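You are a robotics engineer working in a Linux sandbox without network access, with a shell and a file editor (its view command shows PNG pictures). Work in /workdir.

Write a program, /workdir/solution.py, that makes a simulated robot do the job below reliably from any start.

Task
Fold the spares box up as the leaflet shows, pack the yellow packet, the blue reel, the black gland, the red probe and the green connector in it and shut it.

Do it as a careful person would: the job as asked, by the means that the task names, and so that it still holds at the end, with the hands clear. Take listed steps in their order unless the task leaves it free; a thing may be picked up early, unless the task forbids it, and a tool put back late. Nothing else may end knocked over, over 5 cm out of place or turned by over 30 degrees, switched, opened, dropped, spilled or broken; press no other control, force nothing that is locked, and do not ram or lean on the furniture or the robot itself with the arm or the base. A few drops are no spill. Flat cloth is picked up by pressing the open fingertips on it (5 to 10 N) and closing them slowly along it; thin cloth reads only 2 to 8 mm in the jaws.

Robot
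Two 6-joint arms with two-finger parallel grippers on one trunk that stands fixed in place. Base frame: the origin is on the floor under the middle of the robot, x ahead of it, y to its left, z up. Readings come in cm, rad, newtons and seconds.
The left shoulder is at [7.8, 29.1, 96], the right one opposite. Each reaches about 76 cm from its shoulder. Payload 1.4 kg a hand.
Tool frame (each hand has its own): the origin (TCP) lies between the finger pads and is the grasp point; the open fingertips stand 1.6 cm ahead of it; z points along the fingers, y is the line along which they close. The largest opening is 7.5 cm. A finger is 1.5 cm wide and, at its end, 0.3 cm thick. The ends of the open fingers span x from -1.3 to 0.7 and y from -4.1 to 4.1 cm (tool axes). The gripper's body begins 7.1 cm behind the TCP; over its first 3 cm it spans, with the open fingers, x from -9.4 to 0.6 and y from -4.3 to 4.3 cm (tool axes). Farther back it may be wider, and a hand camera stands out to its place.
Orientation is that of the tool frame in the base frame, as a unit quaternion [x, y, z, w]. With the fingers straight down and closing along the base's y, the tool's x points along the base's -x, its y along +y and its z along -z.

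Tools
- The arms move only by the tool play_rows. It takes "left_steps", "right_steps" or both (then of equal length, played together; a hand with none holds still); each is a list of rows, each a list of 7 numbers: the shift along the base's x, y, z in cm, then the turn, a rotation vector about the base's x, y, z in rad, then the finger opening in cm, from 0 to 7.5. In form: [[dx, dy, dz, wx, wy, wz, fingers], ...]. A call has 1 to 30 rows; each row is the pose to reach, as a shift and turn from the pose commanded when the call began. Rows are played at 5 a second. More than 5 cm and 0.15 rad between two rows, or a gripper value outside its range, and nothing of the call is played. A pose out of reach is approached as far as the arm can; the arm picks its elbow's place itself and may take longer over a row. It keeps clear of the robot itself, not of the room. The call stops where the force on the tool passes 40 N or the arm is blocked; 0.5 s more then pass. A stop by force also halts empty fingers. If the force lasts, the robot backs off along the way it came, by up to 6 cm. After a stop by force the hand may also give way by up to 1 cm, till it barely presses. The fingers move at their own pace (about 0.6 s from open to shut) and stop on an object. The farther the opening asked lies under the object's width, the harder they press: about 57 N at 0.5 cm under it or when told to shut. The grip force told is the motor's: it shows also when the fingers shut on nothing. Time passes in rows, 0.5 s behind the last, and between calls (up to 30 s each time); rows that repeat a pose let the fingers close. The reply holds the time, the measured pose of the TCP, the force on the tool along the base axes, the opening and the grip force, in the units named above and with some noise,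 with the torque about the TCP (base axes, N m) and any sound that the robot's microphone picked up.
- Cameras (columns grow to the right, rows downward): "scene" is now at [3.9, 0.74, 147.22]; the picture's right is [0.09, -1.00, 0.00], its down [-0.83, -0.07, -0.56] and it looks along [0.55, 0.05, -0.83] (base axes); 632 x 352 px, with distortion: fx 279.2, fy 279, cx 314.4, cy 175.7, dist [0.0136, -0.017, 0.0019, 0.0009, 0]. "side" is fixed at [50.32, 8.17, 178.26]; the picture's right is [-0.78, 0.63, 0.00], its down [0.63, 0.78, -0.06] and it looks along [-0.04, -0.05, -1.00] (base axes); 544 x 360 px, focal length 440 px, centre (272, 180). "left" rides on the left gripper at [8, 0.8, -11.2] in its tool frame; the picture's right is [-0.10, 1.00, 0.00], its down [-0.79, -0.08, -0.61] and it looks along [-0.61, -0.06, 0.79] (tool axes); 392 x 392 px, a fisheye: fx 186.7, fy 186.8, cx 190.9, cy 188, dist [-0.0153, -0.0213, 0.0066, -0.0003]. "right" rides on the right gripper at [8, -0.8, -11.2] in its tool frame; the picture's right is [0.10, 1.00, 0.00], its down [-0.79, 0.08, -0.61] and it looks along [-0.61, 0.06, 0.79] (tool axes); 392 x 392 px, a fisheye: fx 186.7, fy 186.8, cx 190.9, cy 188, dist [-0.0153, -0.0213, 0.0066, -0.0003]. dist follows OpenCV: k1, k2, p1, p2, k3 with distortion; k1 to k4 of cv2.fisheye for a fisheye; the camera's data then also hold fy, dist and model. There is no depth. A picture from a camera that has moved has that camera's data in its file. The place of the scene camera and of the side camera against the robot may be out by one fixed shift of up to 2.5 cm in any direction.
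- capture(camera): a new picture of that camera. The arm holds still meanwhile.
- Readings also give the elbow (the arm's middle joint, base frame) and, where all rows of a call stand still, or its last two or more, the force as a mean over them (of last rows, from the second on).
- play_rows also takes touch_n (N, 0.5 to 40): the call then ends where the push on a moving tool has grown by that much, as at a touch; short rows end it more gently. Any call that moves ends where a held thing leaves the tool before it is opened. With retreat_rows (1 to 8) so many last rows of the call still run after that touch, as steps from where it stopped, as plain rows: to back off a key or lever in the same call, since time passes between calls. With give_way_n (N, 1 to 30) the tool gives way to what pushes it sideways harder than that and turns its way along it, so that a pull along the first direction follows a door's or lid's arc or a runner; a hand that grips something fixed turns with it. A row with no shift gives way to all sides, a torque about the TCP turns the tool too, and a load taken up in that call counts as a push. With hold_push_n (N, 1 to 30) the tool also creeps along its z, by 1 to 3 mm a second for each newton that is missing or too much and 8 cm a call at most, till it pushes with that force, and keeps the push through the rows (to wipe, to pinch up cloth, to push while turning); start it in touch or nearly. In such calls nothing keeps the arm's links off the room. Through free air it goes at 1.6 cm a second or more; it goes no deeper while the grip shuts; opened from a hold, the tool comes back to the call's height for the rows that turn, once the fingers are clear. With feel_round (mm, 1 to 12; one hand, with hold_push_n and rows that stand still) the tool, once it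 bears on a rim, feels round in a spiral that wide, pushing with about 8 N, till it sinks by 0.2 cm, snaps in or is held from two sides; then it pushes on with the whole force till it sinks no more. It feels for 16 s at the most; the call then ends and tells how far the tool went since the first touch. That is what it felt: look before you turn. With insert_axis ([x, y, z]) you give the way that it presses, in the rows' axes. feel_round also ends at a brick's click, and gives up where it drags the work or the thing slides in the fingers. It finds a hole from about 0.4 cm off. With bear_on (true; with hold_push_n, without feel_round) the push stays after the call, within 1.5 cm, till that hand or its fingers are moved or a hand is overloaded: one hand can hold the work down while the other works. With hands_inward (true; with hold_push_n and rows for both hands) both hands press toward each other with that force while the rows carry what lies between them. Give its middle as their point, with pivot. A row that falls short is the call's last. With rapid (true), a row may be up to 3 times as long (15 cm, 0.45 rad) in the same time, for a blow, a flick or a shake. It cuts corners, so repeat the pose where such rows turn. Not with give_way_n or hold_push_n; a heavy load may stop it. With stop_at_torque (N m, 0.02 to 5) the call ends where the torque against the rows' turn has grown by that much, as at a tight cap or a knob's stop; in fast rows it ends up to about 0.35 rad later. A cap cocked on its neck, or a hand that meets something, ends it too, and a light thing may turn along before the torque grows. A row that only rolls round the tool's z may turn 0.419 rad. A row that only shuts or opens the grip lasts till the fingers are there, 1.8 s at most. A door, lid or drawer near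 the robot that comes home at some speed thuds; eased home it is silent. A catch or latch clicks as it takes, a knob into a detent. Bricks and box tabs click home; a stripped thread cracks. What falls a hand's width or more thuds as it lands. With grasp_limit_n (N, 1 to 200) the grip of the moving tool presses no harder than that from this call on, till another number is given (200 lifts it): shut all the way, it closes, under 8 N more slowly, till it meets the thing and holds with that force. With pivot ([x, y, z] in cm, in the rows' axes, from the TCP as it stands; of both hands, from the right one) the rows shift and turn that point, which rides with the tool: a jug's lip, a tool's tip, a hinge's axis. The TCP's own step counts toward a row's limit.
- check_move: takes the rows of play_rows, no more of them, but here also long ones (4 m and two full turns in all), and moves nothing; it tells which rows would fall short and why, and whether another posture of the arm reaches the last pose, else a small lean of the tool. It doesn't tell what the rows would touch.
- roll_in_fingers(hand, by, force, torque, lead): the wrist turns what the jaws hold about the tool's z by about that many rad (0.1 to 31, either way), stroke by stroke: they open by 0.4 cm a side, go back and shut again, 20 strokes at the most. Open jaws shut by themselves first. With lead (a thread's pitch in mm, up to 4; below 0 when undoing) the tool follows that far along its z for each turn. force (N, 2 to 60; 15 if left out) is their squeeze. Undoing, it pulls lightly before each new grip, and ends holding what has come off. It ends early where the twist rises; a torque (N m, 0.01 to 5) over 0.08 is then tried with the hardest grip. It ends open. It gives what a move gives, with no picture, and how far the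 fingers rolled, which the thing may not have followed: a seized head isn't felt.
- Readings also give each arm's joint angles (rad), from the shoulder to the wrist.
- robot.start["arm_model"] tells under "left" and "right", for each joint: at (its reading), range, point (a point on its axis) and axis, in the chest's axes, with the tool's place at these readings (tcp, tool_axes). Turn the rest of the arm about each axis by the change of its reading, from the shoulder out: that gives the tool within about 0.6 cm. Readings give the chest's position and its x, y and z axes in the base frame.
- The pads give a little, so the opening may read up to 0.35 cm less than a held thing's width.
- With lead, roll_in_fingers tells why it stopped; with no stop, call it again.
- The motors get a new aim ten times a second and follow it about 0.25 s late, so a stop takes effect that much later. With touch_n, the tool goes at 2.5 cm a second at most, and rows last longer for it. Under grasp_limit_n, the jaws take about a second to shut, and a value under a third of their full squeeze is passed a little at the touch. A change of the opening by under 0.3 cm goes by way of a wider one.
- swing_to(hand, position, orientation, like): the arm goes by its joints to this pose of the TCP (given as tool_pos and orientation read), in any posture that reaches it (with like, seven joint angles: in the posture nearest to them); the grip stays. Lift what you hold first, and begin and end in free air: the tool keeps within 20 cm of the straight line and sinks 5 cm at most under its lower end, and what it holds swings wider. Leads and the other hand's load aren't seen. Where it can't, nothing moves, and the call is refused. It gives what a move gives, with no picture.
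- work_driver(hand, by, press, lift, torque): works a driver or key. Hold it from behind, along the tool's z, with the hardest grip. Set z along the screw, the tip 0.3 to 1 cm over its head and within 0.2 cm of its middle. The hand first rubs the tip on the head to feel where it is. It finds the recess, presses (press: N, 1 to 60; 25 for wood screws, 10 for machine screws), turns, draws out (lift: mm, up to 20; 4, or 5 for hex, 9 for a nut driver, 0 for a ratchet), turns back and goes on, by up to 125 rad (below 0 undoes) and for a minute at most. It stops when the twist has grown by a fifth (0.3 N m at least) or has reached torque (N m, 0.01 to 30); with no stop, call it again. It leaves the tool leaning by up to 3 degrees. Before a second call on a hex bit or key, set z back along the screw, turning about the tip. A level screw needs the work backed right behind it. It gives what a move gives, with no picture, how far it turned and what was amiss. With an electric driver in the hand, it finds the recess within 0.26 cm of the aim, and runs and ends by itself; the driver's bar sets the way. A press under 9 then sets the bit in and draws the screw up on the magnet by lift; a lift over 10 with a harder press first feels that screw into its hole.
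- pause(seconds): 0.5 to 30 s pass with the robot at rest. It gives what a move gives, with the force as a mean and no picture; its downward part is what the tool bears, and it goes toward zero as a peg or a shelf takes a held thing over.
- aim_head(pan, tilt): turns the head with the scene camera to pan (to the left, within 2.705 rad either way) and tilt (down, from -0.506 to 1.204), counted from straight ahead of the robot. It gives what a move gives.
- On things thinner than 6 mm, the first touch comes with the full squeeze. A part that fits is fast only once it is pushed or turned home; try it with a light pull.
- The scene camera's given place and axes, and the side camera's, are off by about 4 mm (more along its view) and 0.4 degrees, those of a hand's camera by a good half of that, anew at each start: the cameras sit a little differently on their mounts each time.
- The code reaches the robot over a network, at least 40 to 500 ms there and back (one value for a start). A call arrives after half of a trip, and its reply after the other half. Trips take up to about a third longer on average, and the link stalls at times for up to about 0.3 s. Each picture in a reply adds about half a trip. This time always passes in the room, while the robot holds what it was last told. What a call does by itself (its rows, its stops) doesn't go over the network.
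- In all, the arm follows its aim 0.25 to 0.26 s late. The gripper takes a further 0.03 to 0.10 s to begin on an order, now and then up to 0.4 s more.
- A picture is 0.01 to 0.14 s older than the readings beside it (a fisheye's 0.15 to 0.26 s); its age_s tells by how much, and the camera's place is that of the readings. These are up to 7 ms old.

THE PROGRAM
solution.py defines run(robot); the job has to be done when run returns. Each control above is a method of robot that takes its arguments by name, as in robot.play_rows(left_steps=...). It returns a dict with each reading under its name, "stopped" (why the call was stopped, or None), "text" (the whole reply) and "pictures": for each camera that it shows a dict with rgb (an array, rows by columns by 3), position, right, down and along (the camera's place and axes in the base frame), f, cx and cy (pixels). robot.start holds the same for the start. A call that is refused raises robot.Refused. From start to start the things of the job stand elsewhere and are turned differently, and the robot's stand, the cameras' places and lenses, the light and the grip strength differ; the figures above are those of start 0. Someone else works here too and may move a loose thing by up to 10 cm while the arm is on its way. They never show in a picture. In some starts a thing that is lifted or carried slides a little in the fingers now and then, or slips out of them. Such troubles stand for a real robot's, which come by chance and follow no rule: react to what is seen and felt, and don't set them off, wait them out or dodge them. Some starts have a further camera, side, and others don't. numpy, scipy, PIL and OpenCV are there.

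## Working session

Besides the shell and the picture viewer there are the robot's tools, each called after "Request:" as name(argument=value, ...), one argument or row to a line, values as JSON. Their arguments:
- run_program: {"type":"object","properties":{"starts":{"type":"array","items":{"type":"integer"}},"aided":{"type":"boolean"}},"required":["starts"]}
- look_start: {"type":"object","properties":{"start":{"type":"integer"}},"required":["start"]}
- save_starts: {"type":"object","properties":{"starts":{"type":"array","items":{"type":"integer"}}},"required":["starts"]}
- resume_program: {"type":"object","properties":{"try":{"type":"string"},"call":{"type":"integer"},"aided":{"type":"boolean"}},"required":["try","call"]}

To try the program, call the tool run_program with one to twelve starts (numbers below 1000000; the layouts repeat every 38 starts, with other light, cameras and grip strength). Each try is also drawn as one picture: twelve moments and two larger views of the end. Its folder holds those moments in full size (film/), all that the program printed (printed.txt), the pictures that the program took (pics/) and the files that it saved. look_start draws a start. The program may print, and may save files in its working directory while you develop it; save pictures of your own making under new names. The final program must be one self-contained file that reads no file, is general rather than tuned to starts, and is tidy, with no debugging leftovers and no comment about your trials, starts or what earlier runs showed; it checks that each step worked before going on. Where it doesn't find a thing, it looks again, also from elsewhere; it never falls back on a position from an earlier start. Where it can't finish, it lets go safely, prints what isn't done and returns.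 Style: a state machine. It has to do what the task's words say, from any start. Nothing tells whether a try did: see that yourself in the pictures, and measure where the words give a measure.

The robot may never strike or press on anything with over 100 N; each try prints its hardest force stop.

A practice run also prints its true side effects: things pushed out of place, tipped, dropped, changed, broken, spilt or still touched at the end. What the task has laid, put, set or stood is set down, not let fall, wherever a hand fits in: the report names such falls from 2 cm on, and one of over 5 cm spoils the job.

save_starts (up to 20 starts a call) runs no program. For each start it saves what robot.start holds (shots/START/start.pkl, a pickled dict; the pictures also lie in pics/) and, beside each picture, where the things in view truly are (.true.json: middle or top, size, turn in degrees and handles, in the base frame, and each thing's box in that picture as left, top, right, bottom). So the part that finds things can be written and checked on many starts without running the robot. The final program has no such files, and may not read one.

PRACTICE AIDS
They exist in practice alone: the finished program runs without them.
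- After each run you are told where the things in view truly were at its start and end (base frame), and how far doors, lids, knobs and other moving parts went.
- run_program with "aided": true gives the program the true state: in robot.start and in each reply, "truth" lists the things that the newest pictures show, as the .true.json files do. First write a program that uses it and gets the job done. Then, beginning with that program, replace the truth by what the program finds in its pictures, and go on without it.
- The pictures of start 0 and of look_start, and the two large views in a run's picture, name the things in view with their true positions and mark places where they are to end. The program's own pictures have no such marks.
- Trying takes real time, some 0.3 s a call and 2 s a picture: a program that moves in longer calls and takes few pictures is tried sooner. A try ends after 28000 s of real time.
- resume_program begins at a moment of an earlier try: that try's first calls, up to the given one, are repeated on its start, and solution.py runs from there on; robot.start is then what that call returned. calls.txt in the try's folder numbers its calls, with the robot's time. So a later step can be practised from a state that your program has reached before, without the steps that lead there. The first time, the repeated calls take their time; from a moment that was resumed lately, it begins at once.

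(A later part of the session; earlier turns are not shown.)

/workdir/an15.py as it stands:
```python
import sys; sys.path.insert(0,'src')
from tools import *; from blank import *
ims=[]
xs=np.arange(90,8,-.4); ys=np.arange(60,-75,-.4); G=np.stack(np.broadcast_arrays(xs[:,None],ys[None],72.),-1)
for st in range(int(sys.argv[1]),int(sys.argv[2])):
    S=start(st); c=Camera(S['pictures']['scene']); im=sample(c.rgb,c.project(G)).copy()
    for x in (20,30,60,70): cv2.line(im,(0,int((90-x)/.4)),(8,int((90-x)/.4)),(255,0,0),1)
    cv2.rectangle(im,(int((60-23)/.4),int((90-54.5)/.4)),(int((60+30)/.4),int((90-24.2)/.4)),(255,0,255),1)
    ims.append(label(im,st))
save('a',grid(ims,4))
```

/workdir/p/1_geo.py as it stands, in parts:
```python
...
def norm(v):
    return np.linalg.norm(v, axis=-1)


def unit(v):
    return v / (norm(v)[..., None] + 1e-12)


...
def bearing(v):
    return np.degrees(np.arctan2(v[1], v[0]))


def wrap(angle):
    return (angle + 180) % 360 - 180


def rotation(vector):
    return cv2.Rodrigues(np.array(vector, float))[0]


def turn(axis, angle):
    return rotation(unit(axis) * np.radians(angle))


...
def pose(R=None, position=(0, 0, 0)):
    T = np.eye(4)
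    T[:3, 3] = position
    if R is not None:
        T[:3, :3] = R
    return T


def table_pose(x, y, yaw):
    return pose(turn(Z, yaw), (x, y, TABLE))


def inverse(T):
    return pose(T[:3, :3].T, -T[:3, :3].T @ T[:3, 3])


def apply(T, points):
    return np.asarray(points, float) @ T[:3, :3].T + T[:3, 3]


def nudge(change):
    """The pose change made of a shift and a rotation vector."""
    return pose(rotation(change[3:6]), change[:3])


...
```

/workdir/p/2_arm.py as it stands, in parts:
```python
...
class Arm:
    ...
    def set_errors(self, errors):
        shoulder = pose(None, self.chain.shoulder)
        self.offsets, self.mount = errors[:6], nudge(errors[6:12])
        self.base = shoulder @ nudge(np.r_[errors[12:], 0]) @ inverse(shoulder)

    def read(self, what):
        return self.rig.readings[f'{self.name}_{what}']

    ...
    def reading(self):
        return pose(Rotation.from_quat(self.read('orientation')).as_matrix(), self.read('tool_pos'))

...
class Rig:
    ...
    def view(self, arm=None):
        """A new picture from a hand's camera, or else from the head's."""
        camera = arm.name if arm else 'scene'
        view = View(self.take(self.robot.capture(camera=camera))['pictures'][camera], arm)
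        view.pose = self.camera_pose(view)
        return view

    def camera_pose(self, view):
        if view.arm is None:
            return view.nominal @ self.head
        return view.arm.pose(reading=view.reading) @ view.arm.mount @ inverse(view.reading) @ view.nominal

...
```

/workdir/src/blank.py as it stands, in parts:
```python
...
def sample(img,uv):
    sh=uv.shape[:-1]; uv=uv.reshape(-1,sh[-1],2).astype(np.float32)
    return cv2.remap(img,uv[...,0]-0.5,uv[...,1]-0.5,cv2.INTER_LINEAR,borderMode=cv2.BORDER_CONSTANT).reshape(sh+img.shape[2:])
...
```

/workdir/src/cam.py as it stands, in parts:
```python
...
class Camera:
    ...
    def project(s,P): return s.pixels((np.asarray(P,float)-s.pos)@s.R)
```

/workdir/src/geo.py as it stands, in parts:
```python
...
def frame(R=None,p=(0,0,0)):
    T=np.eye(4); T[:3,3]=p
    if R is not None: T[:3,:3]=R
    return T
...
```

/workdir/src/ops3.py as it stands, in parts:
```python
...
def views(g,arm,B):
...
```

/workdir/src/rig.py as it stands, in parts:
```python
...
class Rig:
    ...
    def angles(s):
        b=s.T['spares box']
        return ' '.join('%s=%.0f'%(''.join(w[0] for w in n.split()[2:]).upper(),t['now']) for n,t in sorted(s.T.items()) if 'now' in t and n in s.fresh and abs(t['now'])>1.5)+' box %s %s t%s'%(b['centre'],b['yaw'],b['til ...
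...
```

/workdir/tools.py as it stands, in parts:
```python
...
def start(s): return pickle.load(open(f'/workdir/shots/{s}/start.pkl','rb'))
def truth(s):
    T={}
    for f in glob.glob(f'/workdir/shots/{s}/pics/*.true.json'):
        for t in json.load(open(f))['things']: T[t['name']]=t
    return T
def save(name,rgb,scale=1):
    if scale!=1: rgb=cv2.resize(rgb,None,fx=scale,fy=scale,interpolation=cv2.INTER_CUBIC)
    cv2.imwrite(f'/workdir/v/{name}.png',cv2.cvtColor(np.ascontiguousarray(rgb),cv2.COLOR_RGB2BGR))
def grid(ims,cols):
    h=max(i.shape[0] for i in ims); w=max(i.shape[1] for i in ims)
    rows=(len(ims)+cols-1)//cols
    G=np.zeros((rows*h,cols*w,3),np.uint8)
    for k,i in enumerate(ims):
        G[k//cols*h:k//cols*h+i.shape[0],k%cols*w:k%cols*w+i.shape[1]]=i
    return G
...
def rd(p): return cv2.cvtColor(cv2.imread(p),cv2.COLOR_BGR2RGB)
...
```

View /workdir/start0/pics/000_scene.png

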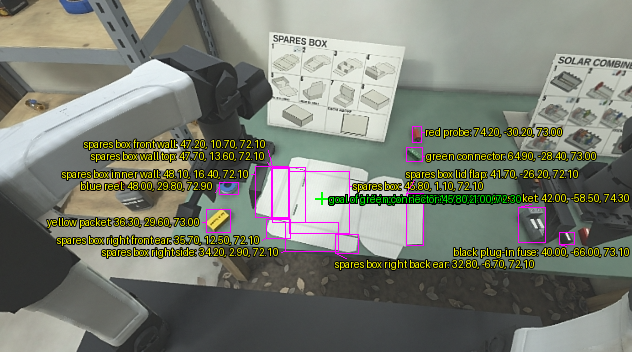

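```bash
cd /workdir && ls runs/055_start33/ && ls runs/055_start33/pics | head -20 && ls runs/055_start33/pics | wc -l && ls runs/055_start33/pics/*.png | sed 's/.*_//' | sort | uniq -c; python3 -c "
import pickle
s=pickle.load(open('shots/0/start.pkl','rb')); print(s.keys()); print(s['text'][:600])
from tools import *
T=truth(0)
for k,v in T.items(): print(v)
"
```

```text
calls.txt
film
film.png
pics
printed.txt
solution.py
000_left.json
000_left.png
000_right.json
000_right.png
000_scene.json
000_scene.png
000_side.json
000_side.png
021_side.json
021_side.png
036_side.json
036_side.png
148_side.json
148_side.png
160_side.json
160_side.png
164_side.json
164_side.png
168_side.json
168_side.png
100
      5 left.png
      4 right.png
      8 scene.png
     33 side.png
dict_keys(['stopped', 'text', 'clock', 'left_tool_pos', 'left_orientation', 'left_force', 'left_ft_torque', 'left_finger_gap', 'left_finger_force', 'left_joint angles', 'left_elbow', 'right_tool_pos', 'right_orientation', 'right_force', 'right_ft_torque', 'right_finger_gap', 'right_finger_force', 'right_joint angles', 'right_elbow', 'chest position', 'chest axes', 'head pan, tilt', 'pictures', 'arm_model'])
clock: 0.0
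left_tool_pos: [29.01, 16.61, 100.36]
left_orientation: [0.0, 1.0, -0.002, -0.001]
left_force: [0.5, 0.1, 0.5]
left_ft_torque: [-0.02, 0.0, -0.01]
left_finger_gap: 7.51
left_finger_force: 0.0
left_joint angles: [0.452, 0.127, 0.0, 1.597, 1.417, 1.567, 0.452]
left_elbow: [10.99, 27.67, 121.92]
right_tool_pos: [27.15, -45.17, 98.22]
right_orientation: [0.001, 1.0, -0.004, -0.001]
right_force: [-0.4, 0.1, -0.1]
right_ft_torque: [0.02, 0.0, 0.0]
right_finger_gap: 7.49
right_finger_force: 0.0
right_joint angles: [-0.531, 0.091, 0.0, 1.721, 1.325, 1.58, -0.529]
right_elbow: [9.88, -32.25,
{'name': 'spares box', 'centre': [45.8, 1.1, 72.1], 'size': [18.3, 14.3, 0.3], 'yaw': 172.0, 'tilt': 0, 'foot_top_z': [72.0, 72.3], 'box': [101, 141, 167, 202]}
{'name': 'yellow packet', 'centre': [36.3, 29.6, 73.0], 'size': [5.6, 3.4, 2.0], 'yaw': 146.0, 'tilt': 0, 'foot_top_z': [72.0, 74.0], 'box': [231, 107, 261, 138]}
{'name': 'spares box inside', 'top': [45.8, 1.0, 72.3], 'size': [15.6, 10.6], 'yaw': 172.0}
{'name': 'blue reel', 'centre': [48.0, 29.8, 72.9], 'size': [5.2, 5.2, 1.8], 'yaw': -139.0, 'tilt': 0, 'foot_top_z': [72.0, 73.8], 'box': [236, 155, 258, 173]}
{'name': 'black gland', 'centre': [63.4, 19.1, 73.1], 'size': [2.6, 4.2, 2.3], 'yaw': -82.0, 'tilt': 0, 'foot_top_z': [72.0, 74.3], 'box': [207, 208, 217, 220]}
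{'name': 'red probe', 'centre': [74.2, -30.2, 73.0], 'size': [2.3, 6.6, 2.0], 'yaw': -85.0, 'tilt': 0, 'foot_top_z': [72.0, 74.0]}
{'name': 'green connector', 'centre': [64.9, -28.4, 73.0], 'size': [4.7, 1.5, 2.1], 'yaw': -136.0, 'tilt': 0, 'foot_top_z': [72.0, 74.1], 'box': [77, 227, 85, 235]}
{'name': 'spares box right front ear', 'centre': [35.7, 12.5, 72.1], 'handles': [[36.4, 14.7, 72.1]], 'moves': 'turns', 'axis': [0.99, -0.15, 0.0], 'pivot': [35.2, 9.6, 72.1], 'now': -0.0, 'shut_open': [90.0, 0.0], 'box': [155, 120, 184, 141]}
{'name': 'surge arrester socket', 'centre': [42.0, -58.5, 74.3], 'size': [3.6, 8.2, 4.6], 'yaw': -83.0, 'tilt': 0, 'foot_top_z': [72.0, 76.6], 'box': [0, 188, 19, 213]}
{'name': 'spares box right side', 'centre': [34.2, 2.9, 72.1], 'moves': 'turns', 'axis': [0.15, 0.99, 0.0], 'pivot': [36.8, 2.5, 72.1], 'now': 0.0, 'shut_open': [90.0, 0.0], 'box': [96, 121, 158, 148]}
{'name': 'spares box wall top', 'centre': [47.7, 13.6, 72.1], 'moves': 'turns', 'axis': [0.99, -0.15, 0.0], 'pivot': [47.6, 13.3, 72.1], 'now': -0.0, 'shut_open': [90.0, 0.0], 'box': [181, 141, 186, 199]}
{'name': 'spares box inner wall', 'centre': [48.1, 16.4, 72.1], 'handles': [[48.3, 18.1, 72.1]], 'moves': 'turns', 'axis': [0.99, -0.15, 0.0], 'pivot': [47.7, 13.9, 72.1], 'now': -0.0, 'shut_open': [90.0, 0.0], 'box': [183, 140, 207, 199]}
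{'name': 'spares box front wall', 'centre': [47.2, 10.7, 72.1], 'moves': 'turns', 'axis': [0.99, -0.15, 0.0], 'pivot': [46.9, 8.2, 72.1], 'now': -0.0, 'shut_open': [90.0, 0.0], 'box': [158, 139, 185, 202]}
{'name': 'black plug-in fuse', 'centre': [40.0, -66.0, 73.1], 'size': [1.6, 4.4, 2.2], 'yaw': -86.0, 'tilt': 0, 'foot_top_z': [72.0, 74.2], 'box': [-3, 191, 6, 203]}
{'name': 'spares box lid flap', 'centre': [41.7, -26.2, 72.1], 'handles': [[41.5, -27.6, 72.1]], 'moves': 'turns', 'axis': [-0.99, 0.15, 0.0], 'pivot': [42.1, -24.2, 72.1], 'now': 0.0, 'shut_open': [90.0, 0.0], 'box': [41, 157, 69, 202]}
{'name': 'spares box right back ear', 'centre': [32.8, -6.7, 72.1], 'handles': [[32.9, -9.0, 72.1]], 'moves': 'turns', 'axis': [-0.99, 0.15, 0.0], 'pivot': [33.2, -3.9, 72.1], 'now': 0.0, 'shut_open': [90.0, 0.0], 'box': [77, 127, 105, 149]}
```

```bash
cd /workdir && python3 -c "
from tools import *
fs=sorted(glob.glob('runs/055_start33/pics/*scene.png')); print(len(fs),[f[-13:-10] for f in fs])
fs2=sorted(glob.glob('runs/055_start33/pics/*left.png')+glob.glob('runs/055_start33/pics/*right.png')); print([f[-13:] for f in fs2])
ims=[rd(f)[90:300,170:480] for f in (fs[1],fs[len(fs)//2],fs[-1])]+[rd(f) for f in fs2[-3:]]
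save('a',grid(ims,3),1.2)
"
```

```text
8 ['000', '210', '223', '252', '268', '270', '272', '274']
['/000_left.png', '000_right.png', '/211_left.png', '212_right.png', '/224_left.png', '225_right.png', '/253_left.png', '254_right.png', '/275_left.png']
```

View /workdir/v/a.png

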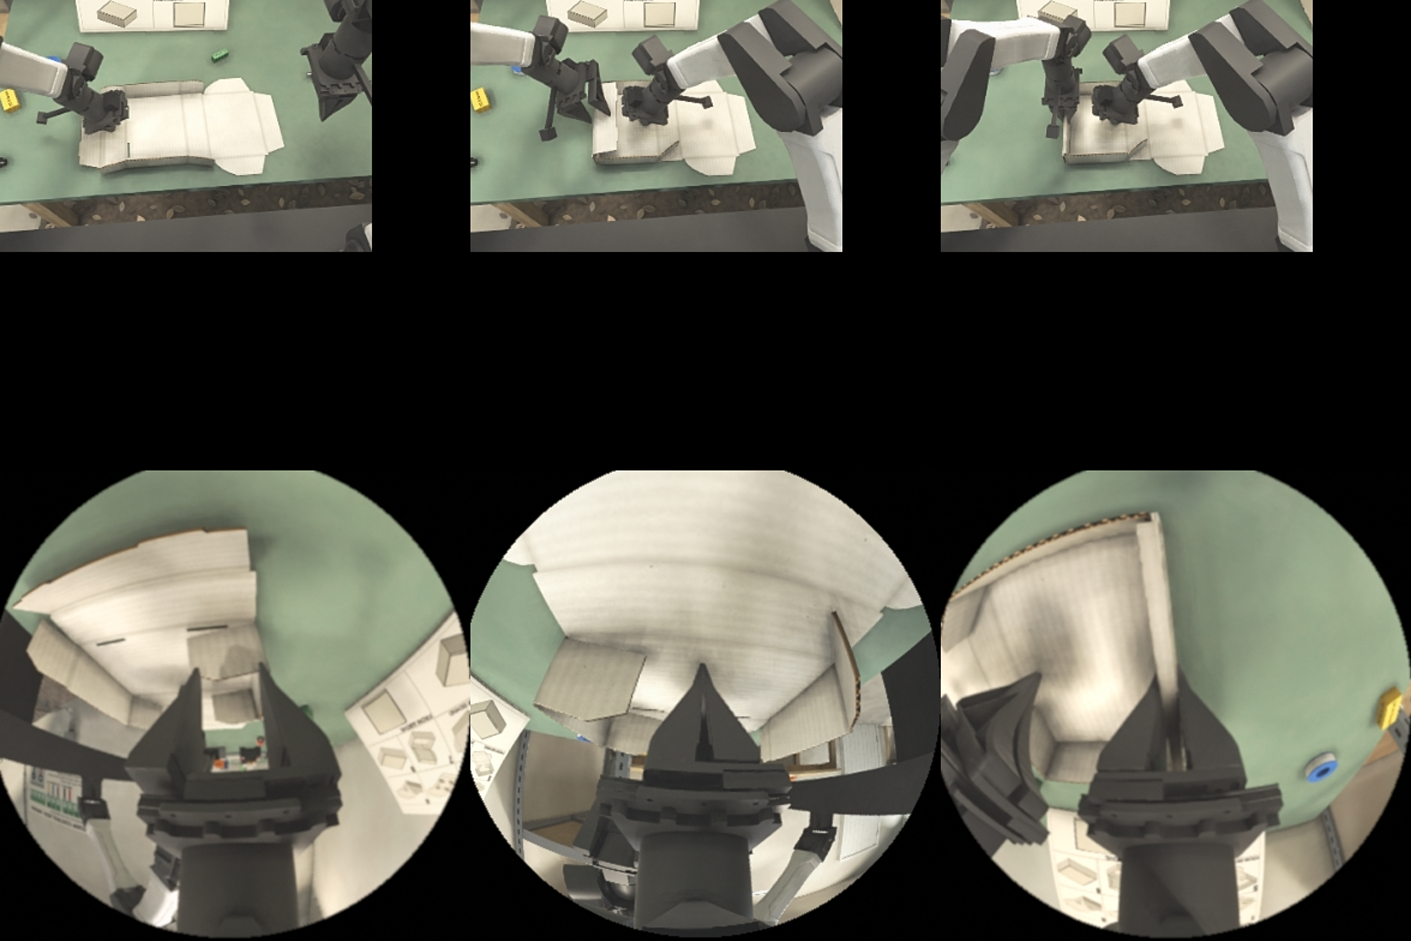

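```bash
cd /workdir && python3 -c "
import sys; sys.path.insert(0,'src')
from tools import *; from blank import *
for st in range(0,38,1):
    S=start(st); c=Camera(S['pictures']['scene']); b=truth(st)['spares box']; B=frame(turn(Z_,b['yaw']),(*b['centre'][:2],72))
    G=np.stack(np.meshgrid(np.arange(-6,6),np.arange(-12,22),[0.]),-1)[:,:,0]
    card=sample(c.rgb,c.project(app(B,G))).reshape(-1,3); card=card[card[:,0]>=np.percentile(card[:,0],50)]
    G=np.stack(np.meshgrid(np.arange(36,56),np.arange(-45,30),[72.]),-1)[:,:,0]
    t=sample(c.rgb,c.project(G)).reshape(-1,3).astype(float)+1; g=np.log(t[:,1])-.5*np.log(t[:,0]*t[:,2]); t=t[g>.09]
    print(st,np.median(card,0),np.median(t,0),'%.1f %.3f'%(np.median(t[:,1]-(t[:,0]+t[:,2])/2),np.median(g[g>.09])), np.percentile(c.rgb.sum(2)[c.rgb.sum(2)>10]/3,3).round())
"
```

```text
0 [230. 236. 229.] [112. 134. 121.] 17.0 0.138 47.0
1 [255. 252. 231.] [168. 177. 136.] 24.5 0.153 50.0
2 [242. 231. 217.] [138. 149. 128.] 16.0 0.116 52.0
3 [255. 255. 249.] [179. 200. 163.] 27.5 0.147 60.0
4 [255. 255. 249.] [135. 153. 134.] 18.0 0.127 52.0
5 [221. 226. 227.] [111. 132. 124.] 14.0 0.115 44.0
6 [252. 251. 234.] [145. 159. 132.] 20.5 0.135 56.0
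7 [255. 255. 255.] [205. 222. 184.] 27.0 0.132 65.0
8 [241. 237. 233.] [120. 135. 124.] 13.5 0.105 48.0
9 [239.  236.5 225. ] [135. 151. 127.] 19.5 0.141 45.0
10 [249.  253.5 249. ] [139. 161. 144.] 20.5 0.135 52.0
11 [255. 255. 255.] [153. 178. 161.] 20.5 0.123 61.0
12 [255. 251. 234.] [126. 132. 115.] 12.5 0.100 49.0
13 [249.  244.5 226. ] [136. 153. 127.] 22.0 0.156 49.0
14 [255. 255. 252.] [150. 178. 159.] 23.5 0.141 54.0
15 [236. 243. 242.] [130. 156. 144.] 19.0 0.132 49.0
16 [246.  238.5 225. ] [143.5 161.  140. ] 19.5 0.128 49.0
17 [251. 250. 237.] [136. 154. 134.] 19.5 0.135 54.0
18 [255. 255. 253.] [138. 153. 133.] 17.5 0.122 51.0
19 [246.  249.5 243. ] [141. 158. 137.] 19.0 0.127 50.0
20 [246. 254. 255.] [138. 168. 167.] 16.0 0.107 55.0
21 [211. 208. 201.] [122. 139. 124.] 15.0 0.116 43.0
22 [216. 207. 195.] [115. 126. 110.] 14.0 0.117 40.0
23 [255. 255. 255.] [144. 161. 143.] 18.0 0.118 65.0
24 [254. 255. 254.] [132. 159. 144.] 21.0 0.142 54.0
25 [255. 254. 240.] [156. 173. 143.] 23.0 0.143 63.0
26 [244. 245. 248.] [126. 149. 139.] 16.5 0.116 53.0
27 [255. 247. 232.] [139. 147. 122.] 16.5 0.121 55.0
28 [225. 211. 193.] [131. 140. 115.] 16.0 0.124 48.0
29 [232. 233. 230.] [145. 171. 158.] 19.5 0.120 50.0
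30 [249. 241. 221.] [143. 158. 129.] 21.0 0.146 48.0
31 [248. 249. 235.] [139. 161. 134.] 24.0 0.159 52.0
32 [238.5 243.5 235. ] [103. 122. 109.] 15.5 0.137 47.0
33 [254. 253. 238.] [149. 166. 137.] 23.0 0.148 53.0
34 [227. 228. 223.] [107. 120. 106.] 13.5 0.121 51.0
35 [248. 251. 244.] [159. 174. 145.] 22.0 0.138 52.0
36 [244.  254.5 254. ] [138. 169. 157.] 21.5 0.138 52.0
37 [250. 245. 229.] [144. 163. 140.] 21.5 0.141 51.0
```

```bash
cd /workdir && cat > p/3_box.py <<'EOF'


# ------------------------------------------------------------------ the box

@dataclass(frozen=True)
class Panel:
    """A part of the blank as it lies flat: the middle of its hinge, the way it extends and its outline."""
    name: str
    parent: str
    hinge: tuple
    out: tuple
    length: float
    outline: tuple


def panels():
    def across(name, parent, start, length, *half):
        outline = half + tuple((-x, y) for x, y in reversed(half))
        return Panel(name, parent, (0, start, CARD / 2), (0, np.sign(start), 0), length, outline)

    def beside(name, parent, hinge, out, length, *outline):
        return Panel(f'{side} {name}', parent, (sx * hinge[0], hinge[1], CARD / 2), (sx * out[0], out[1], 0), length,
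                     tuple((sx * x, y) for x, y in outline))

    yield across('base', None, -7.15, 0, (9.15, -7.15), (9.15, 7.15))
    yield across('front wall', 'base', -7.15, 5.13, (9.2, -12.28), (9.2, -7.15))
    yield across('wall top', 'front wall', -12.28, 5.57, (8.85, -12.93), (8.85, -12.28))
    yield across('inner wall', 'wall top', -12.93, 4.92, (3.3, -17.85), (3.6, -18.15), (6.6, -18.15), (6.9, -17.85),
                 (8.55, -17.85), (8.85, -12.93))
    yield across('back wall', 'base', 7.15, 5.12, (9.2, 7.15), (9.2, 12.27))
    yield across('lid', 'back wall', 12.27, 13.3, (8.68, 12.27), (8.68, 25.57))
    yield across('flap', 'lid', 25.57, 4.33, (8.15, 25.57), (7, 29.9))
    for side, sx in (('left', -1), ('right', 1)):
        yield beside('side', 'base', (9.15, 0), (1, 0), 5.1, (9.15, -6.83), (14.25, -6.83), (14.25, 6.83), (9.15, 6.83))
        for end, sy in (('front', -1), ('back', 1)):
            yield beside(f'{end} ear', f'{side} side', (11.8, 6.83 * sy), (0, sy), 5.92, (9.6, 6.83 * sy),
                         (14.05, 6.83 * sy), (14.05, 10.95 * sy), (13.1, 12.75 * sy), (9.6, 12.75 * sy))
        yield beside('wing', 'lid', (8.68, 20.5), (1, 0), 4.27, (8.68, 13.15), (9.7, 13.35), (10.5, 13.9), (11.5, 15.1),
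                     (12.95, 17.7), (12.95, 23.3), (8.68, 24.85))


PANELS = {panel.name: panel for panel in panels()}
HINGES = list(PANELS)[1:]


@dataclass
class Edges:
    """Points on the panels' outlines, each with the directions along the edge, out of the panel and off its face."""
    panel: np.ndarray
    point: np.ndarray
    along: np.ndarray
    outward: np.ndarray
    normal: np.ndarray
    cut: np.ndarray     # a free edge, not a hinge

    def __getitem__(self, which):
        return Edges(*(values[which] for values in vars(self).values()))


def flat_edges(spacing=0.55):
    rows = []
    for number, panel in enumerate(PANELS.values()):
        corners = np.array([(x, y, CARD / 2) for x, y in panel.outline])
        sense = np.sign(np.cross(corners, np.roll(corners, -1, 0))[:, 2].sum())
        for start, end in zip(corners, np.roll(corners, -1, 0)):
            count, along = int(norm(end - start) / spacing), unit(end - start)
            outward = sense * np.cross(along, Z)
            for share in (np.arange(count) + 0.5) / max(count, 1):
                point = start + (end - start) * share
                beyond = tuple(point[:2] + 0.1 * outward[:2])
                cut = all(cv2.pointPolygonTest(np.float32(other.outline), beyond, False) < 0 for other in PANELS.values())
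                rows.append((number, point, along, outward, Z, cut))
    return Edges(*map(np.array, zip(*rows)))


EDGES = flat_edges()


class Box:
    """Where the box stands and how far each hinge is folded."""

    def __init__(self, T, angles=None):
        self.pose = T
        self.angles = dict.fromkeys(HINGES, 0.0) | (angles or {})

    def changed(self, T=None, angles=None):
        return Box(self.pose if T is None else T, self.angles | (angles or {}))

    def panel_poses(self):
        poses = {'base': self.pose}
        for name in HINGES:
            panel = PANELS[name]
            R = rotation(vec(panel.out[1], -panel.out[0], 0) * np.radians(self.angles[name]))
            poses[name] = poses[panel.parent] @ pose(R, panel.hinge - R @ panel.hinge)
        return np.array(list(poses.values()))

    def place(self, edges):
        """The flat blank's edges where they are now."""
        T = self.panel_poses()[edges.panel]
        point, along, outward, normal = (np.einsum('nij,nj->ni', T[:, :3, :3], v)
                                         for v in (edges.point, edges.along, edges.outward, edges.normal))
        return Edges(edges.panel, point + T[:, :3, 3], along, outward, normal, edges.cut)

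    def way(self, point, R, gap=None, push=(0, 0, 0), at=TIP):
        """A waypoint given in the box frame."""
        axes = self.pose[:3, :3]
        return Way.to(apply(self.pose, point), axes @ R, gap, axes @ push, at)
EOF
cat > p/4_see.py <<'EOF'


# ------------------------------------------------------------------ seeing

class View:
    """A picture with its camera. Colours are taken against the table's, which has no pinkness in any shade."""

    def __init__(self, picture, arm):
        u, _, vt = np.linalg.svd(np.array([picture['right'], picture['down'], picture['along']], float).T)
        self.arm, self.reading = arm, arm.reading() if arm else None
        self.pose = self.nominal = pose(u @ vt, picture['position'])
        self.focal, self.centre = vec(picture['f'], picture.get('fy', picture['f'])), vec(picture['cx'], picture['cy'])
        self.fisheye, self.distortion = picture.get('model') == 'fisheye', picture.get('dist', np.zeros(5))
        self.rgb = cv2.GaussianBlur(picture['rgb'].astype(np.float32), (0, 0), 0.6)
        red, green, blue = np.log(cv2.blur(self.rgb, (5, 5)) + 1).transpose(2, 0, 1)
        greenness = (green - (red + blue) / 2) * (green > 4.4)
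        table = greenness > min(0.1, np.percentile(greenness, 97) - 0.04)
        self.colour = self.rgb / np.median(self.rgb[table], 0)
        self.light = self.colour.mean(2)
        self.pink = self.colour @ np.float32([0.5, -1, 0.5])

    def pixels(self, points):
        """The picture coordinates of points in the camera's frame."""
        k, (x, y, z) = self.distortion, np.moveaxis(points, -1, 0)
        if self.fisheye:
            radius = np.hypot(x, y) + 1e-9
            angle = np.arctan2(radius, z)
            scale = angle * np.polyval([k[3], k[2], k[1], k[0], 1], np.minimum(angle ** 2, 2)) / radius
            x, y = x * scale, y * scale
        else:
            x, y = x / np.maximum(z, 1), y / np.maximum(z, 1)
            square = np.minimum(x * x + y * y, 3)
            scale = np.polyval([k[4], k[1], k[0], 1], square)
            x, y = (x * scale + 2 * k[2] * x * y + k[3] * (square + 2 * x * x),
                    y * scale + 2 * k[3] * x * y + k[2] * (square + 2 * y * y))
        return np.stack([x, y], -1) * self.focal + self.centre

    def project(self, points, T=None):
        T = self.pose if T is None else T
        return self.pixels((points - T[:3, 3]) @ T[:3, :3])


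def sample(image, pixels):
    """The image's values at these picture coordinates, and zero outside it."""
    grid = np.float32(pixels - 0.5).reshape(-1, pixels.shape[-2], 2)
    values = cv2.remap(image, grid, None, cv2.INTER_LINEAR, borderMode=cv2.BORDER_CONSTANT)
    return values.reshape(pixels.shape[:-1] + image.shape[2:])


def box_mask(view, box):
    """Where the box is expected in the picture."""
    mask = np.zeros(view.light.shape, np.uint8)
    pixels = view.project(box.place(EDGES).point)
    for number in range(len(PANELS)):
        cv2.fillPoly(mask, [np.int32((pixels[EDGES.panel == number] - 0.5) * 16)], 255, cv2.LINE_8, 4)
    return mask


def crossings(view, edges):
    """The edges' pixels, and the directions in the picture that lead across them and off their panels."""
    pixels = view.project(edges.point)
    along = unit(view.project(edges.point + 0.05 * edges.along) - pixels)
    across = along[:, ::-1] * (1, -1)
    outward = view.project(edges.point + 0.05 * edges.outward) - pixels
    return pixels, across * np.sign((outward * across).sum(1))[:, None]


@dataclass
class Outline:
    """Where a picture shows the box against the table: the edges, and the lines they were found on."""
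    view: View
    edges: Edges
    across: np.ndarray
    found: np.ndarray
    expected: int

    def misfit(self, box, camera=None):
        pixels = self.view.project(box.place(self.edges).point, camera)
        return ((pixels - self.found) * self.across).sum(1)


MODE = [1.0, 0.0]


def find_outline(view, box, reach):
    """Looks for the box's outline up to that many pixels from where it is expected."""
    edges = box.place(EDGES)
    pixels, across = crossings(view, edges)
    face = np.sign(((view.project(edges.point + 0.05 * edges.normal) - pixels) * across).sum(1))[:, None] * CARD / 2
    pixels = view.project(edges.point + face * edges.normal)
    line = pixels[:, None] + across[:, None] * vec(2, 3.5, 5)[:, None]
    free = (sample(box_mask(view, box), line).max(1) < 100) & (sample(view.light, line).min(1) > 0.5)
    edges, pixels, across = replace(EDGES, point=EDGES.point + face * Z)[free], pixels[free], across[free]
    if not free.any():
        return Outline(view, edges, across, pixels, 0)
    offsets = np.arange(-reach - 3, reach + 3.01, 0.25)
    line = pixels[:, None] + across[:, None] * offsets[:, None]
    pink, light, offsets = sample(view.pink, line), sample(view.light, line), offsets[12:-12]
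    inner, outer = np.s_[:, :-24], np.s_[:, 24:]
    border = ((pink[inner] > 0.06 * light[inner]) & (light[inner] > 0.6) &
              (np.abs(pink[outer]) < 0.04 * light[outer]) & (light[outer] > 0.55))
    step = border * np.maximum(MODE[0]*(pink[:, 8:-16] - pink[:, 16:-8])+MODE[1]*(light[:, 8:-16] - light[:, 16:-8]), 0)
    best = (step * np.exp(-0.5 * (offsets / reach) ** 2)).argmax(1)
    peak = step[np.arange(len(best)), best]
    weight = np.maximum(step - peak[:, None] / 2, 0) * (np.abs(offsets - offsets[best][:, None]) < 2.1)
    found = pixels + across * ((weight @ offsets) / (weight.sum(1) + 1e-9))[:, None]
    good = (peak > 0.02) & (best > 0) & (best < len(offsets) - 1)
    return Outline(view, edges[good], across[good], found[good], int(free.sum()))


def slopes(function, x, scales):
    """A function's values and their derivatives."""
    values = function(x)
    steps = np.diag(scales * 1e-3)
    return values, np.array([(function(x + step) - values) / step.sum() for step in steps]).T


def improve(misfit, x, scales, tolerance, rounds=3):
    """Robust least squares for small parameters of about the given scales; misfits beyond the tolerance count less."""
    values, jacobian = slopes(misfit, x, scales)
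    change = np.zeros(len(x))
    for left in range(rounds, 0, -1):
        weight = 1 / (1 + ((values + jacobian @ change) / (tolerance * left)) ** 2) / tolerance ** 2
        change = -np.linalg.solve(jacobian.T @ (jacobian * weight[:, None]) + np.diag(scales ** -2),
                                  jacobian.T @ (weight * values) + x / scales ** 2)
    return x + change


PLAN_CELL = 0.5
PLAN = np.stack(np.broadcast_arrays(np.arange(5, 95, PLAN_CELL)[:, None], np.arange(-80, 75, PLAN_CELL), TABLE), -1)


def search_box(view, box, turns, within=np.inf):
    """The box moved to where its shape fits the picture best, tried at these turns."""
    pixels = view.project(PLAN)
    light, pink = sample(view.light, pixels), sample(view.pink, pixels)
    card = np.float32((pink > 0.06 * light) & (light > 1.1)) - np.float32((np.abs(pink) < 0.04 * light) & (light > 0.55))
    shape = np.float32(sample(box_mask(view, box), pixels) > 127)
    middle = (box.pose[:3, 3] - PLAN[0, 0])[1::-1] / PLAN_CELL
    half, best = 72, (-np.inf, box)
    card = np.pad(card, half)
    allowed = norm(PLAN - box.pose[:3, 3]) < within
    for angle in turns:
        warp = cv2.getRotationMatrix2D(tuple(middle), angle, 1)
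        warp[:, 2] += half - middle
        inside = cv2.warpAffine(shape, warp, (2 * half + 1,) * 2)
        template = 3 * inside - 2 * cv2.dilate(inside, np.ones((9, 9)))
        score = np.where(allowed, cv2.matchTemplate(card, template, cv2.TM_CCORR), -np.inf)
        if score.max() > best[0]:
            place = PLAN.reshape(-1, 3)[score.argmax()]
            best = score.max(), box.changed(pose(turn(Z, angle) @ box.pose[:3, :3], place))
    return best[1]


def fit_box(views, box, hinges=(), reaches=(9, 5, 3)):
    """Fits the box's place and these hinges to its outline. Also tells how many edge points agree, and what share."""
    scales = np.r_[3, 3, 8, np.full(len(hinges), 3.0)]

    def changed(x):
        return box.changed(box.pose @ pose(turn(Z, x[2]), (x[0], x[1], 0)),
                           {name: box.angles[name] + change for name, change in zip(hinges, x[3:])})

    x = np.zeros(len(scales))
    for reach in reaches:
        outlines = [find_outline(view, changed(x), reach * (1.5 if view.arm else 1)) for view in views]

        def misfit(x):
            return np.concatenate([outline.misfit(changed(x)) for outline in outlines])

        x = improve(misfit, x, scales, max(0.8, reach / 4))
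    agreeing = (np.abs(misfit(x)) < 1.2).sum()
    return changed(x), agreeing, agreeing / max(1, sum(outline.expected for outline in outlines))
EOF
cat > build.sh <<'EOF'
#!/bin/sh
cat /workdir/p/[0-9]*.py > /workdir/src/final.py
EOF
chmod +x build.sh; ./build.sh; cat > t1.py <<'EOF'
import sys,time; sys.path.insert(0,'src')
from tools import *; from final import *
for st in range(38):
    S=start(st); b=truth(st)['spares box']; v=View(S['pictures']['scene'],None); t=time.time()
    box=search_box(v,Box(table_pose(45,0,0)),np.arange(0,360,4)); box,n,sh=fit_box([v],box)
    print(st,(box.pose[:2,3]-b['centre'][:2]).round(2),'%.1f'%wrap(bearing(box.pose[:,0])-b['yaw']),n,'%.2f %.1fs'%(sh,time.time()-t))
EOF
python3 t1.py
```

```text
0 [-0.66  0.99] -0.2 202 0.87 0.7s
1 [2.01 1.81] -0.1 80 0.36 0.6s
2 [0.22 1.02] 0.6 129 0.54 0.6s
3 [0.01 0.1 ] 0.1 239 0.97 0.6s
4 [-2.22  0.6 ] -0.4 196 0.92 0.6s
5 [-0.64  2.1 ] 0.0 232 0.97 0.6s
6 [0.12 2.12] -0.1 165 0.82 0.5s
7 [ 0.58 -0.21] 0.3 136 0.57 0.5s
8 [-0.13  0.81] 0.4 174 0.80 0.5s
9 [-0.39  1.72] -0.2 132 0.59 0.5s
10 [-1.01  0.55] -0.3 194 0.98 0.6s
11 [ 1.97 -0.89] 0.2 235 0.97 0.6s
12 [0.75 1.66] 0.5 111 0.51 0.6s
13 [ 1.44 -0.65] 0.5 183 0.85 0.6s
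14 [-0.23  0.03] 0.3 157 0.83 0.6s
15 [ 0.29 -1.84] -0.5 178 0.90 0.7s
16 [-0.23 -0.4 ] -0.6 112 0.65 0.6s
17 [-0.13  0.79] 0.8 224 0.97 0.6s
18 [-0.23 -0.54] 0.1 172 0.80 0.6s
19 [ 2.4  -0.38] 0.2 123 0.53 0.6s
20 [ 2.07 -0.9 ] 1.0 89 0.39 0.6s
21 [-0.48 -0.65] -0.3 171 0.72 0.7s
22 [ 0.06 -1.4 ] 0.5 222 0.94 0.6s
23 [-0.95  0.31] -0.8 180 0.84 0.6s
24 [-1.11  0.76] -1.0 150 0.69 0.6s
25 [1.26 0.92] 0.8 188 0.76 0.6s
26 [0.76 1.31] 0.1 153 0.65 0.6s
27 [ 0.34 -1.1 ] -1.0 179 0.85 0.6s
28 [ 0.31 -1.47] 0.0 188 0.79 0.7s
29 [ 1.04 -0.77] -0.3 208 0.88 0.6s
30 [-0.81  0.82] -0.3 220 0.92 0.6s
31 [1.25 1.41] 0.0 149 0.74 0.7s
32 [0.06 0.68] -0.3 165 0.72 0.6s
33 [-0.45  0.65] -0.4 176 0.79 0.6s
34 [-1.37  0.28] 0.2 193 0.78 0.5s
35 [1.58 2.81] 0.2 130 0.53 0.5s
36 [ 1.23 -0.69] 0.2 216 0.90 0.6s
37 [ 1.65 -0.81] -0.6 218 0.92 0.5s
```

```bash
cd /workdir && cat > p/5_cal.py <<'EOF'


# ------------------------------------------------------------------ calibration

class Calibration:
    """The errors of arms and cameras, found from pictures of the flat blank and from touching it."""

    HEAD_ERRORS = np.r_[1.5, 1.5, 1.5, np.radians([0.4] * 3)]

    def __init__(self, rig, box):
        self.rig, self.first_guess, self.box = rig, box, box
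        self.scales = np.r_[3, 3, 2, 1, 1, 1, self.HEAD_ERRORS, Arm.ERRORS, Arm.ERRORS]
        self.errors = np.zeros(len(self.scales))
        self.outlines, self.touches = [], []

    def add_view(self, view):
        """Moves the view's camera until the blank's outline fits, and keeps that outline."""
        box, scales = self.box, np.r_[2, 2, 2, np.radians([4] * 3)]
        view.pose = box.pose @ inverse(search_box(view, box, np.arange(-9, 10, 3), 9).pose) @ view.pose
        for reach in (14, 8, 4, 3):
            outline = find_outline(view, box, reach)
            if len(outline.found) < 50:
                return False

            def camera(x):
                return box.pose @ nudge(x) @ inverse(box.pose) @ view.pose

            view.pose = camera(improve(lambda x: outline.misfit(box, camera(x)), np.zeros(6), scales, reach / 4))
        good = np.abs(outline.misfit(box)) < 1.2
        if good.sum() < 70 or good.mean() < 0.8:
            return False
        self.outlines.append(Outline(view, outline.edges[good], outline.across[good], outline.found[good], good.sum()))
        return True

    def add_touch(self, arm, push):
        self.touches.append((arm, arm.reading(), push))

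    def misfits(self, errors):
        """Adopts the errors. Returns what they leave unexplained of each outline and touch."""
        place, blur, head, left, right = np.split(errors, (3, 6, 12, 12 + len(Arm.ERRORS)))
        self.box = self.first_guess.changed(self.first_guess.pose @ pose(turn(Z, place[2]), (*place[:2], 0)))
        self.rig.head = nudge(head)
        self.rig.left.set_errors(left)
        self.rig.right.set_errors(right)
        cameras = [None, *self.rig.arms]
        return ([outline.misfit(self.box, self.rig.camera_pose(outline.view)) + blur[cameras.index(outline.view.arm)]
                 for outline in self.outlines] +
                [100 * (apply(arm.pose(push, reading), TIP)[2:] - TABLE - CARD) for arm, reading, push in self.touches])

    def solve(self, rounds=1):
        for _ in range(rounds):
            self.errors = improve(lambda x: np.concatenate(self.misfits(x)), self.errors, self.scales, 5, 5)
        return [np.sqrt(np.mean(misfit ** 2)) for misfit in self.misfits(self.errors)][:len(self.outlines)]

    def finish(self):
        """Solves without the pictures that disagree with the others. Tells whether enough are left."""
        while max(misfits := self.solve(2)) > 2:
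            del self.outlines[np.argmax(misfits)]
        counts = Counter(outline.view.arm for outline in self.outlines)
        return counts[None] > 0 and min(counts[arm] for arm in self.rig.arms) >= 6
EOF
./build.sh; cat > t2.py <<'EOF'
import sys,time; sys.path.insert(0,'src')
from tools import *; from final import *
import final
np.set_printoptions(precision=2,suppress=True,linewidth=170)
class R: pass
for st in (1,7,15):
  D=pickle.load(open(f'runs/055_start{st}/views.pkl','rb'))
  for mode in ((1,0),(0,.2),(1,.1)):
    final.MODE[:]=mode
    r=R(); r.start=start(st); rig=Rig(r); A=dict(left=rig.left,right=rig.right,scene=None); cal=None; t=time.time(); own=[]
    for kind,p,rdg in D:
        if kind=='touch': break
        rig.readings.update(rdg); v=View(p,A[kind]); v.pose=rig.camera_pose(v)
        if cal is None:
            cal=Calibration(rig,fit_box([v],search_box(v,Box(table_pose(45,0,0)),np.arange(0,360,4)))[0])
        ok=cal.add_view(v)
        if ok: o=cal.outlines[-1]; own.append((len(o.found),o.misfit(cal.box).std()))
        else: print('  failed',kind)
        if len(own)<4: cal.solve()
    m=cal.solve(2); print(st,mode,'n',np.array(own)[:,0].astype(int),'own %.2f'%np.array(own)[1:,1].mean(),'all %.2f'%np.mean(m[1:]),'scene %.2f'%m[0],'%.1fs'%(time.time()-t))
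    e=cal.errors; print('    ',e[:6],e[6:9],np.degrees(e[12:18]),e[18:21],e[24:27])
EOF
python3 t2.py
```

```text
1 (1, 0) n [238 195 196 138 142 179 192 209 207 171] own 0.24 all 0.44 scene 0.25 6.4s
     [1.32 0.43 0.38 0.33 0.2  0.  ] [0.4  0.99 1.05] [ 0.33 -0.21 -0.33  0.94  2.57  0.65] [0.17 0.06 0.11] [ 0.76  0.41 -0.25]
1 (0, 0.2) n [239 194 191 138 135 177 190 209 205 168] own 0.22 all 0.44 scene 0.27 6.3s
     [1.33 0.47 0.35 0.2  0.03 0.  ] [0.38 0.98 0.98] [ 0.31 -0.25 -0.32  0.94  2.57  0.66] [0.17 0.06 0.1 ] [ 0.79  0.41 -0.31]
1 (1, 0.1) n [239 195 196 138 141 179 192 211 206 171] own 0.24 all 0.44 scene 0.26 6.2s
     [1.32 0.45 0.36 0.29 0.15 0.  ] [0.4  0.99 1.03] [ 0.33 -0.21 -0.32  0.93  2.57  0.66] [0.17 0.06 0.11] [ 0.77  0.41 -0.28]
7 (1, 0) n [232 184 157 140 201 172 211] own 0.21 all 0.33 scene 0.20 3.9s
     [ 0.47 -0.14 -0.04  0.45 -0.25  0.  ] [0.02 0.42 0.83] [-0.07  0.1  -0.04 -0.06  0.13  3.17] [ 0.08  0.07 -0.22] [ 0.18 -0.02  0.11]
7 (0, 0.2) n [229 183 156 141 201 171 211] own 0.22 all 0.34 scene 0.18 4.3s
     [ 0.48 -0.11 -0.01  0.41 -0.32  0.  ] [0.02 0.41 0.76] [-0.07  0.11 -0.04 -0.07  0.13  3.17] [ 0.08  0.07 -0.22] [ 0.2  -0.02  0.08]
7 (1, 0.1) n [234 186 157 140 201 172 211] own 0.21 all 0.34 scene 0.19 4.2s
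     [ 0.48 -0.14 -0.02  0.44 -0.27  0.  ] [0.02 0.42 0.83] [-0.07  0.1  -0.03 -0.06  0.13  3.17] [ 0.08  0.07 -0.22] [ 0.19 -0.02  0.1 ]
15 (1, 0) n [245 197 211 142 182 166 198 208 154] own 0.25 all 0.39 scene 0.21 4.5s
     [-1.16 -0.22  0.14 -0.08 -0.13  0.  ] [-0.18  0.89  0.11] [ 0.08  0.37  0.38  2.55 -1.95  2.21] [-0.03 -0.17  0.23] [ 0.97 -0.39 -0.26]
15 (0, 0.2) n [245 197 212 141 183 168 196 204 154] own 0.25 all 0.39 scene 0.21 5.3s
     [-1.17 -0.24  0.16 -0.14 -0.2   0.  ] [-0.18  0.9   0.09] [ 0.1   0.36  0.38  2.53 -1.95  2.21] [-0.03 -0.17  0.22] [ 0.99 -0.38 -0.28]
15 (1, 0.1) n [245 196 211 142 183 167 197 207 154] own 0.25 all 0.39 scene 0.21 5.4s
     [-1.16 -0.23  0.15 -0.1  -0.16  0.  ] [-0.18  0.89  0.1 ] [ 0.09  0.36  0.39  2.54 -1.95  2.22] [-0.03 -0.17  0.22] [ 0.98 -0.38 -0.28]
```

```bash
cd /workdir && python3 - <<'EOF'
import re
s=open('p/4_see.py').read()
s=s.replace("MODE = [1.0, 0.0]\n\n\n","").replace("MODE[0]*(pink[:, 8:-16] - pink[:, 16:-8])+MODE[1]*(light[:, 8:-16] - light[:, 16:-8])","pink[:, 8:-16] - pink[:, 16:-8]")
open('p/4_see.py','w').write(s)
EOF
./build.sh
grep -c check runs/055_start33/printed.txt; grep check runs/05*/printed.txt | cut -c1-200 | head -5; python3 an15.py 0 20
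```

```text
0
```

View /workdir/v/a.png

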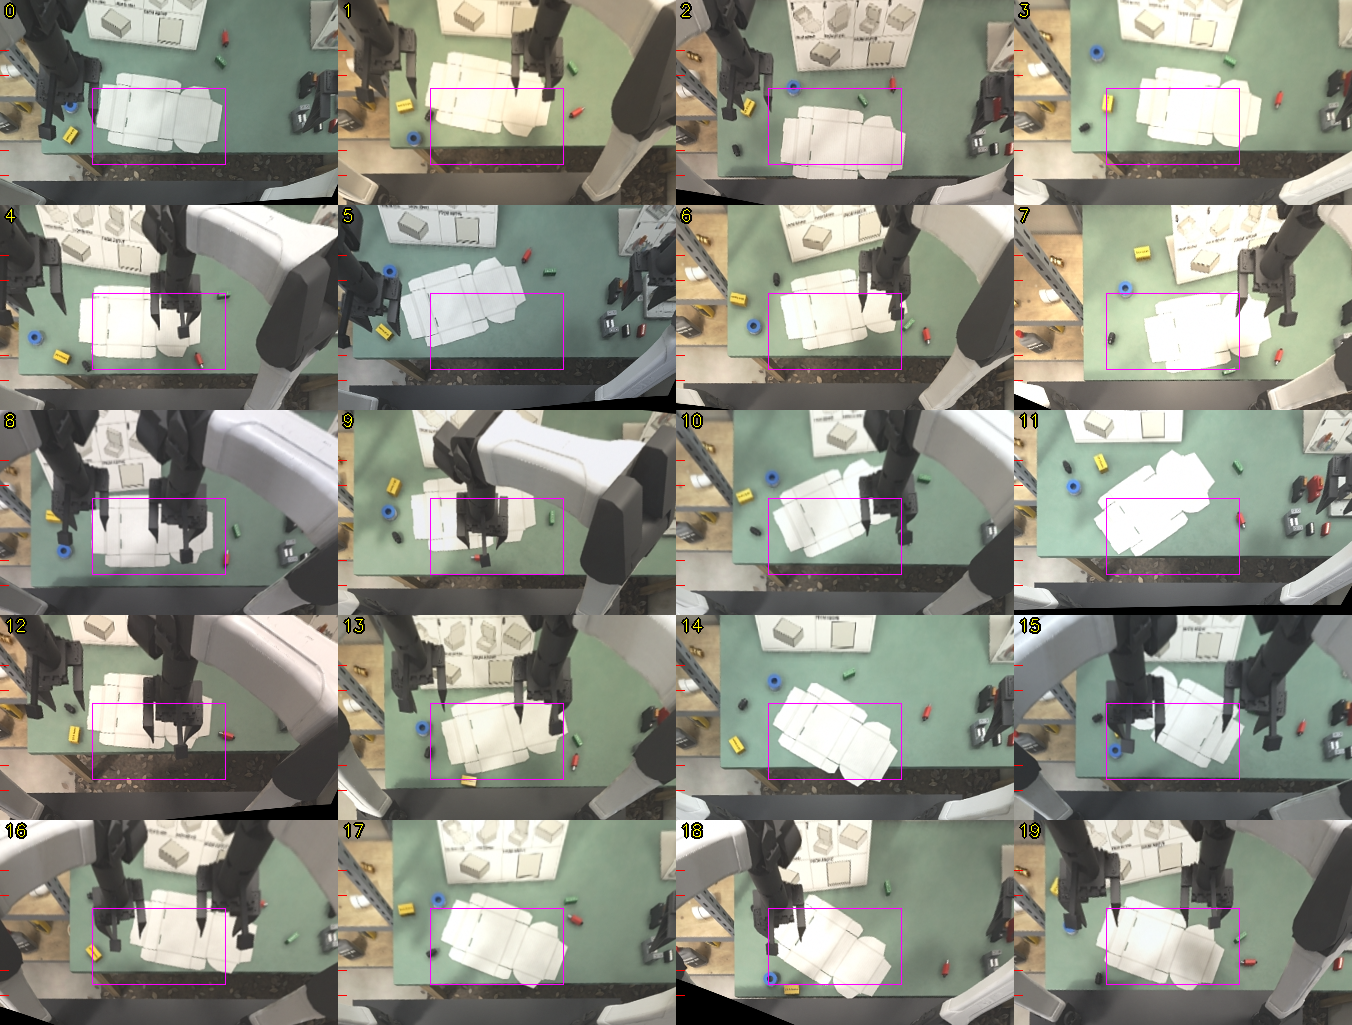

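```bash
cd /workdir && python3 an15.py 20 38
```

```text
(no output)
```

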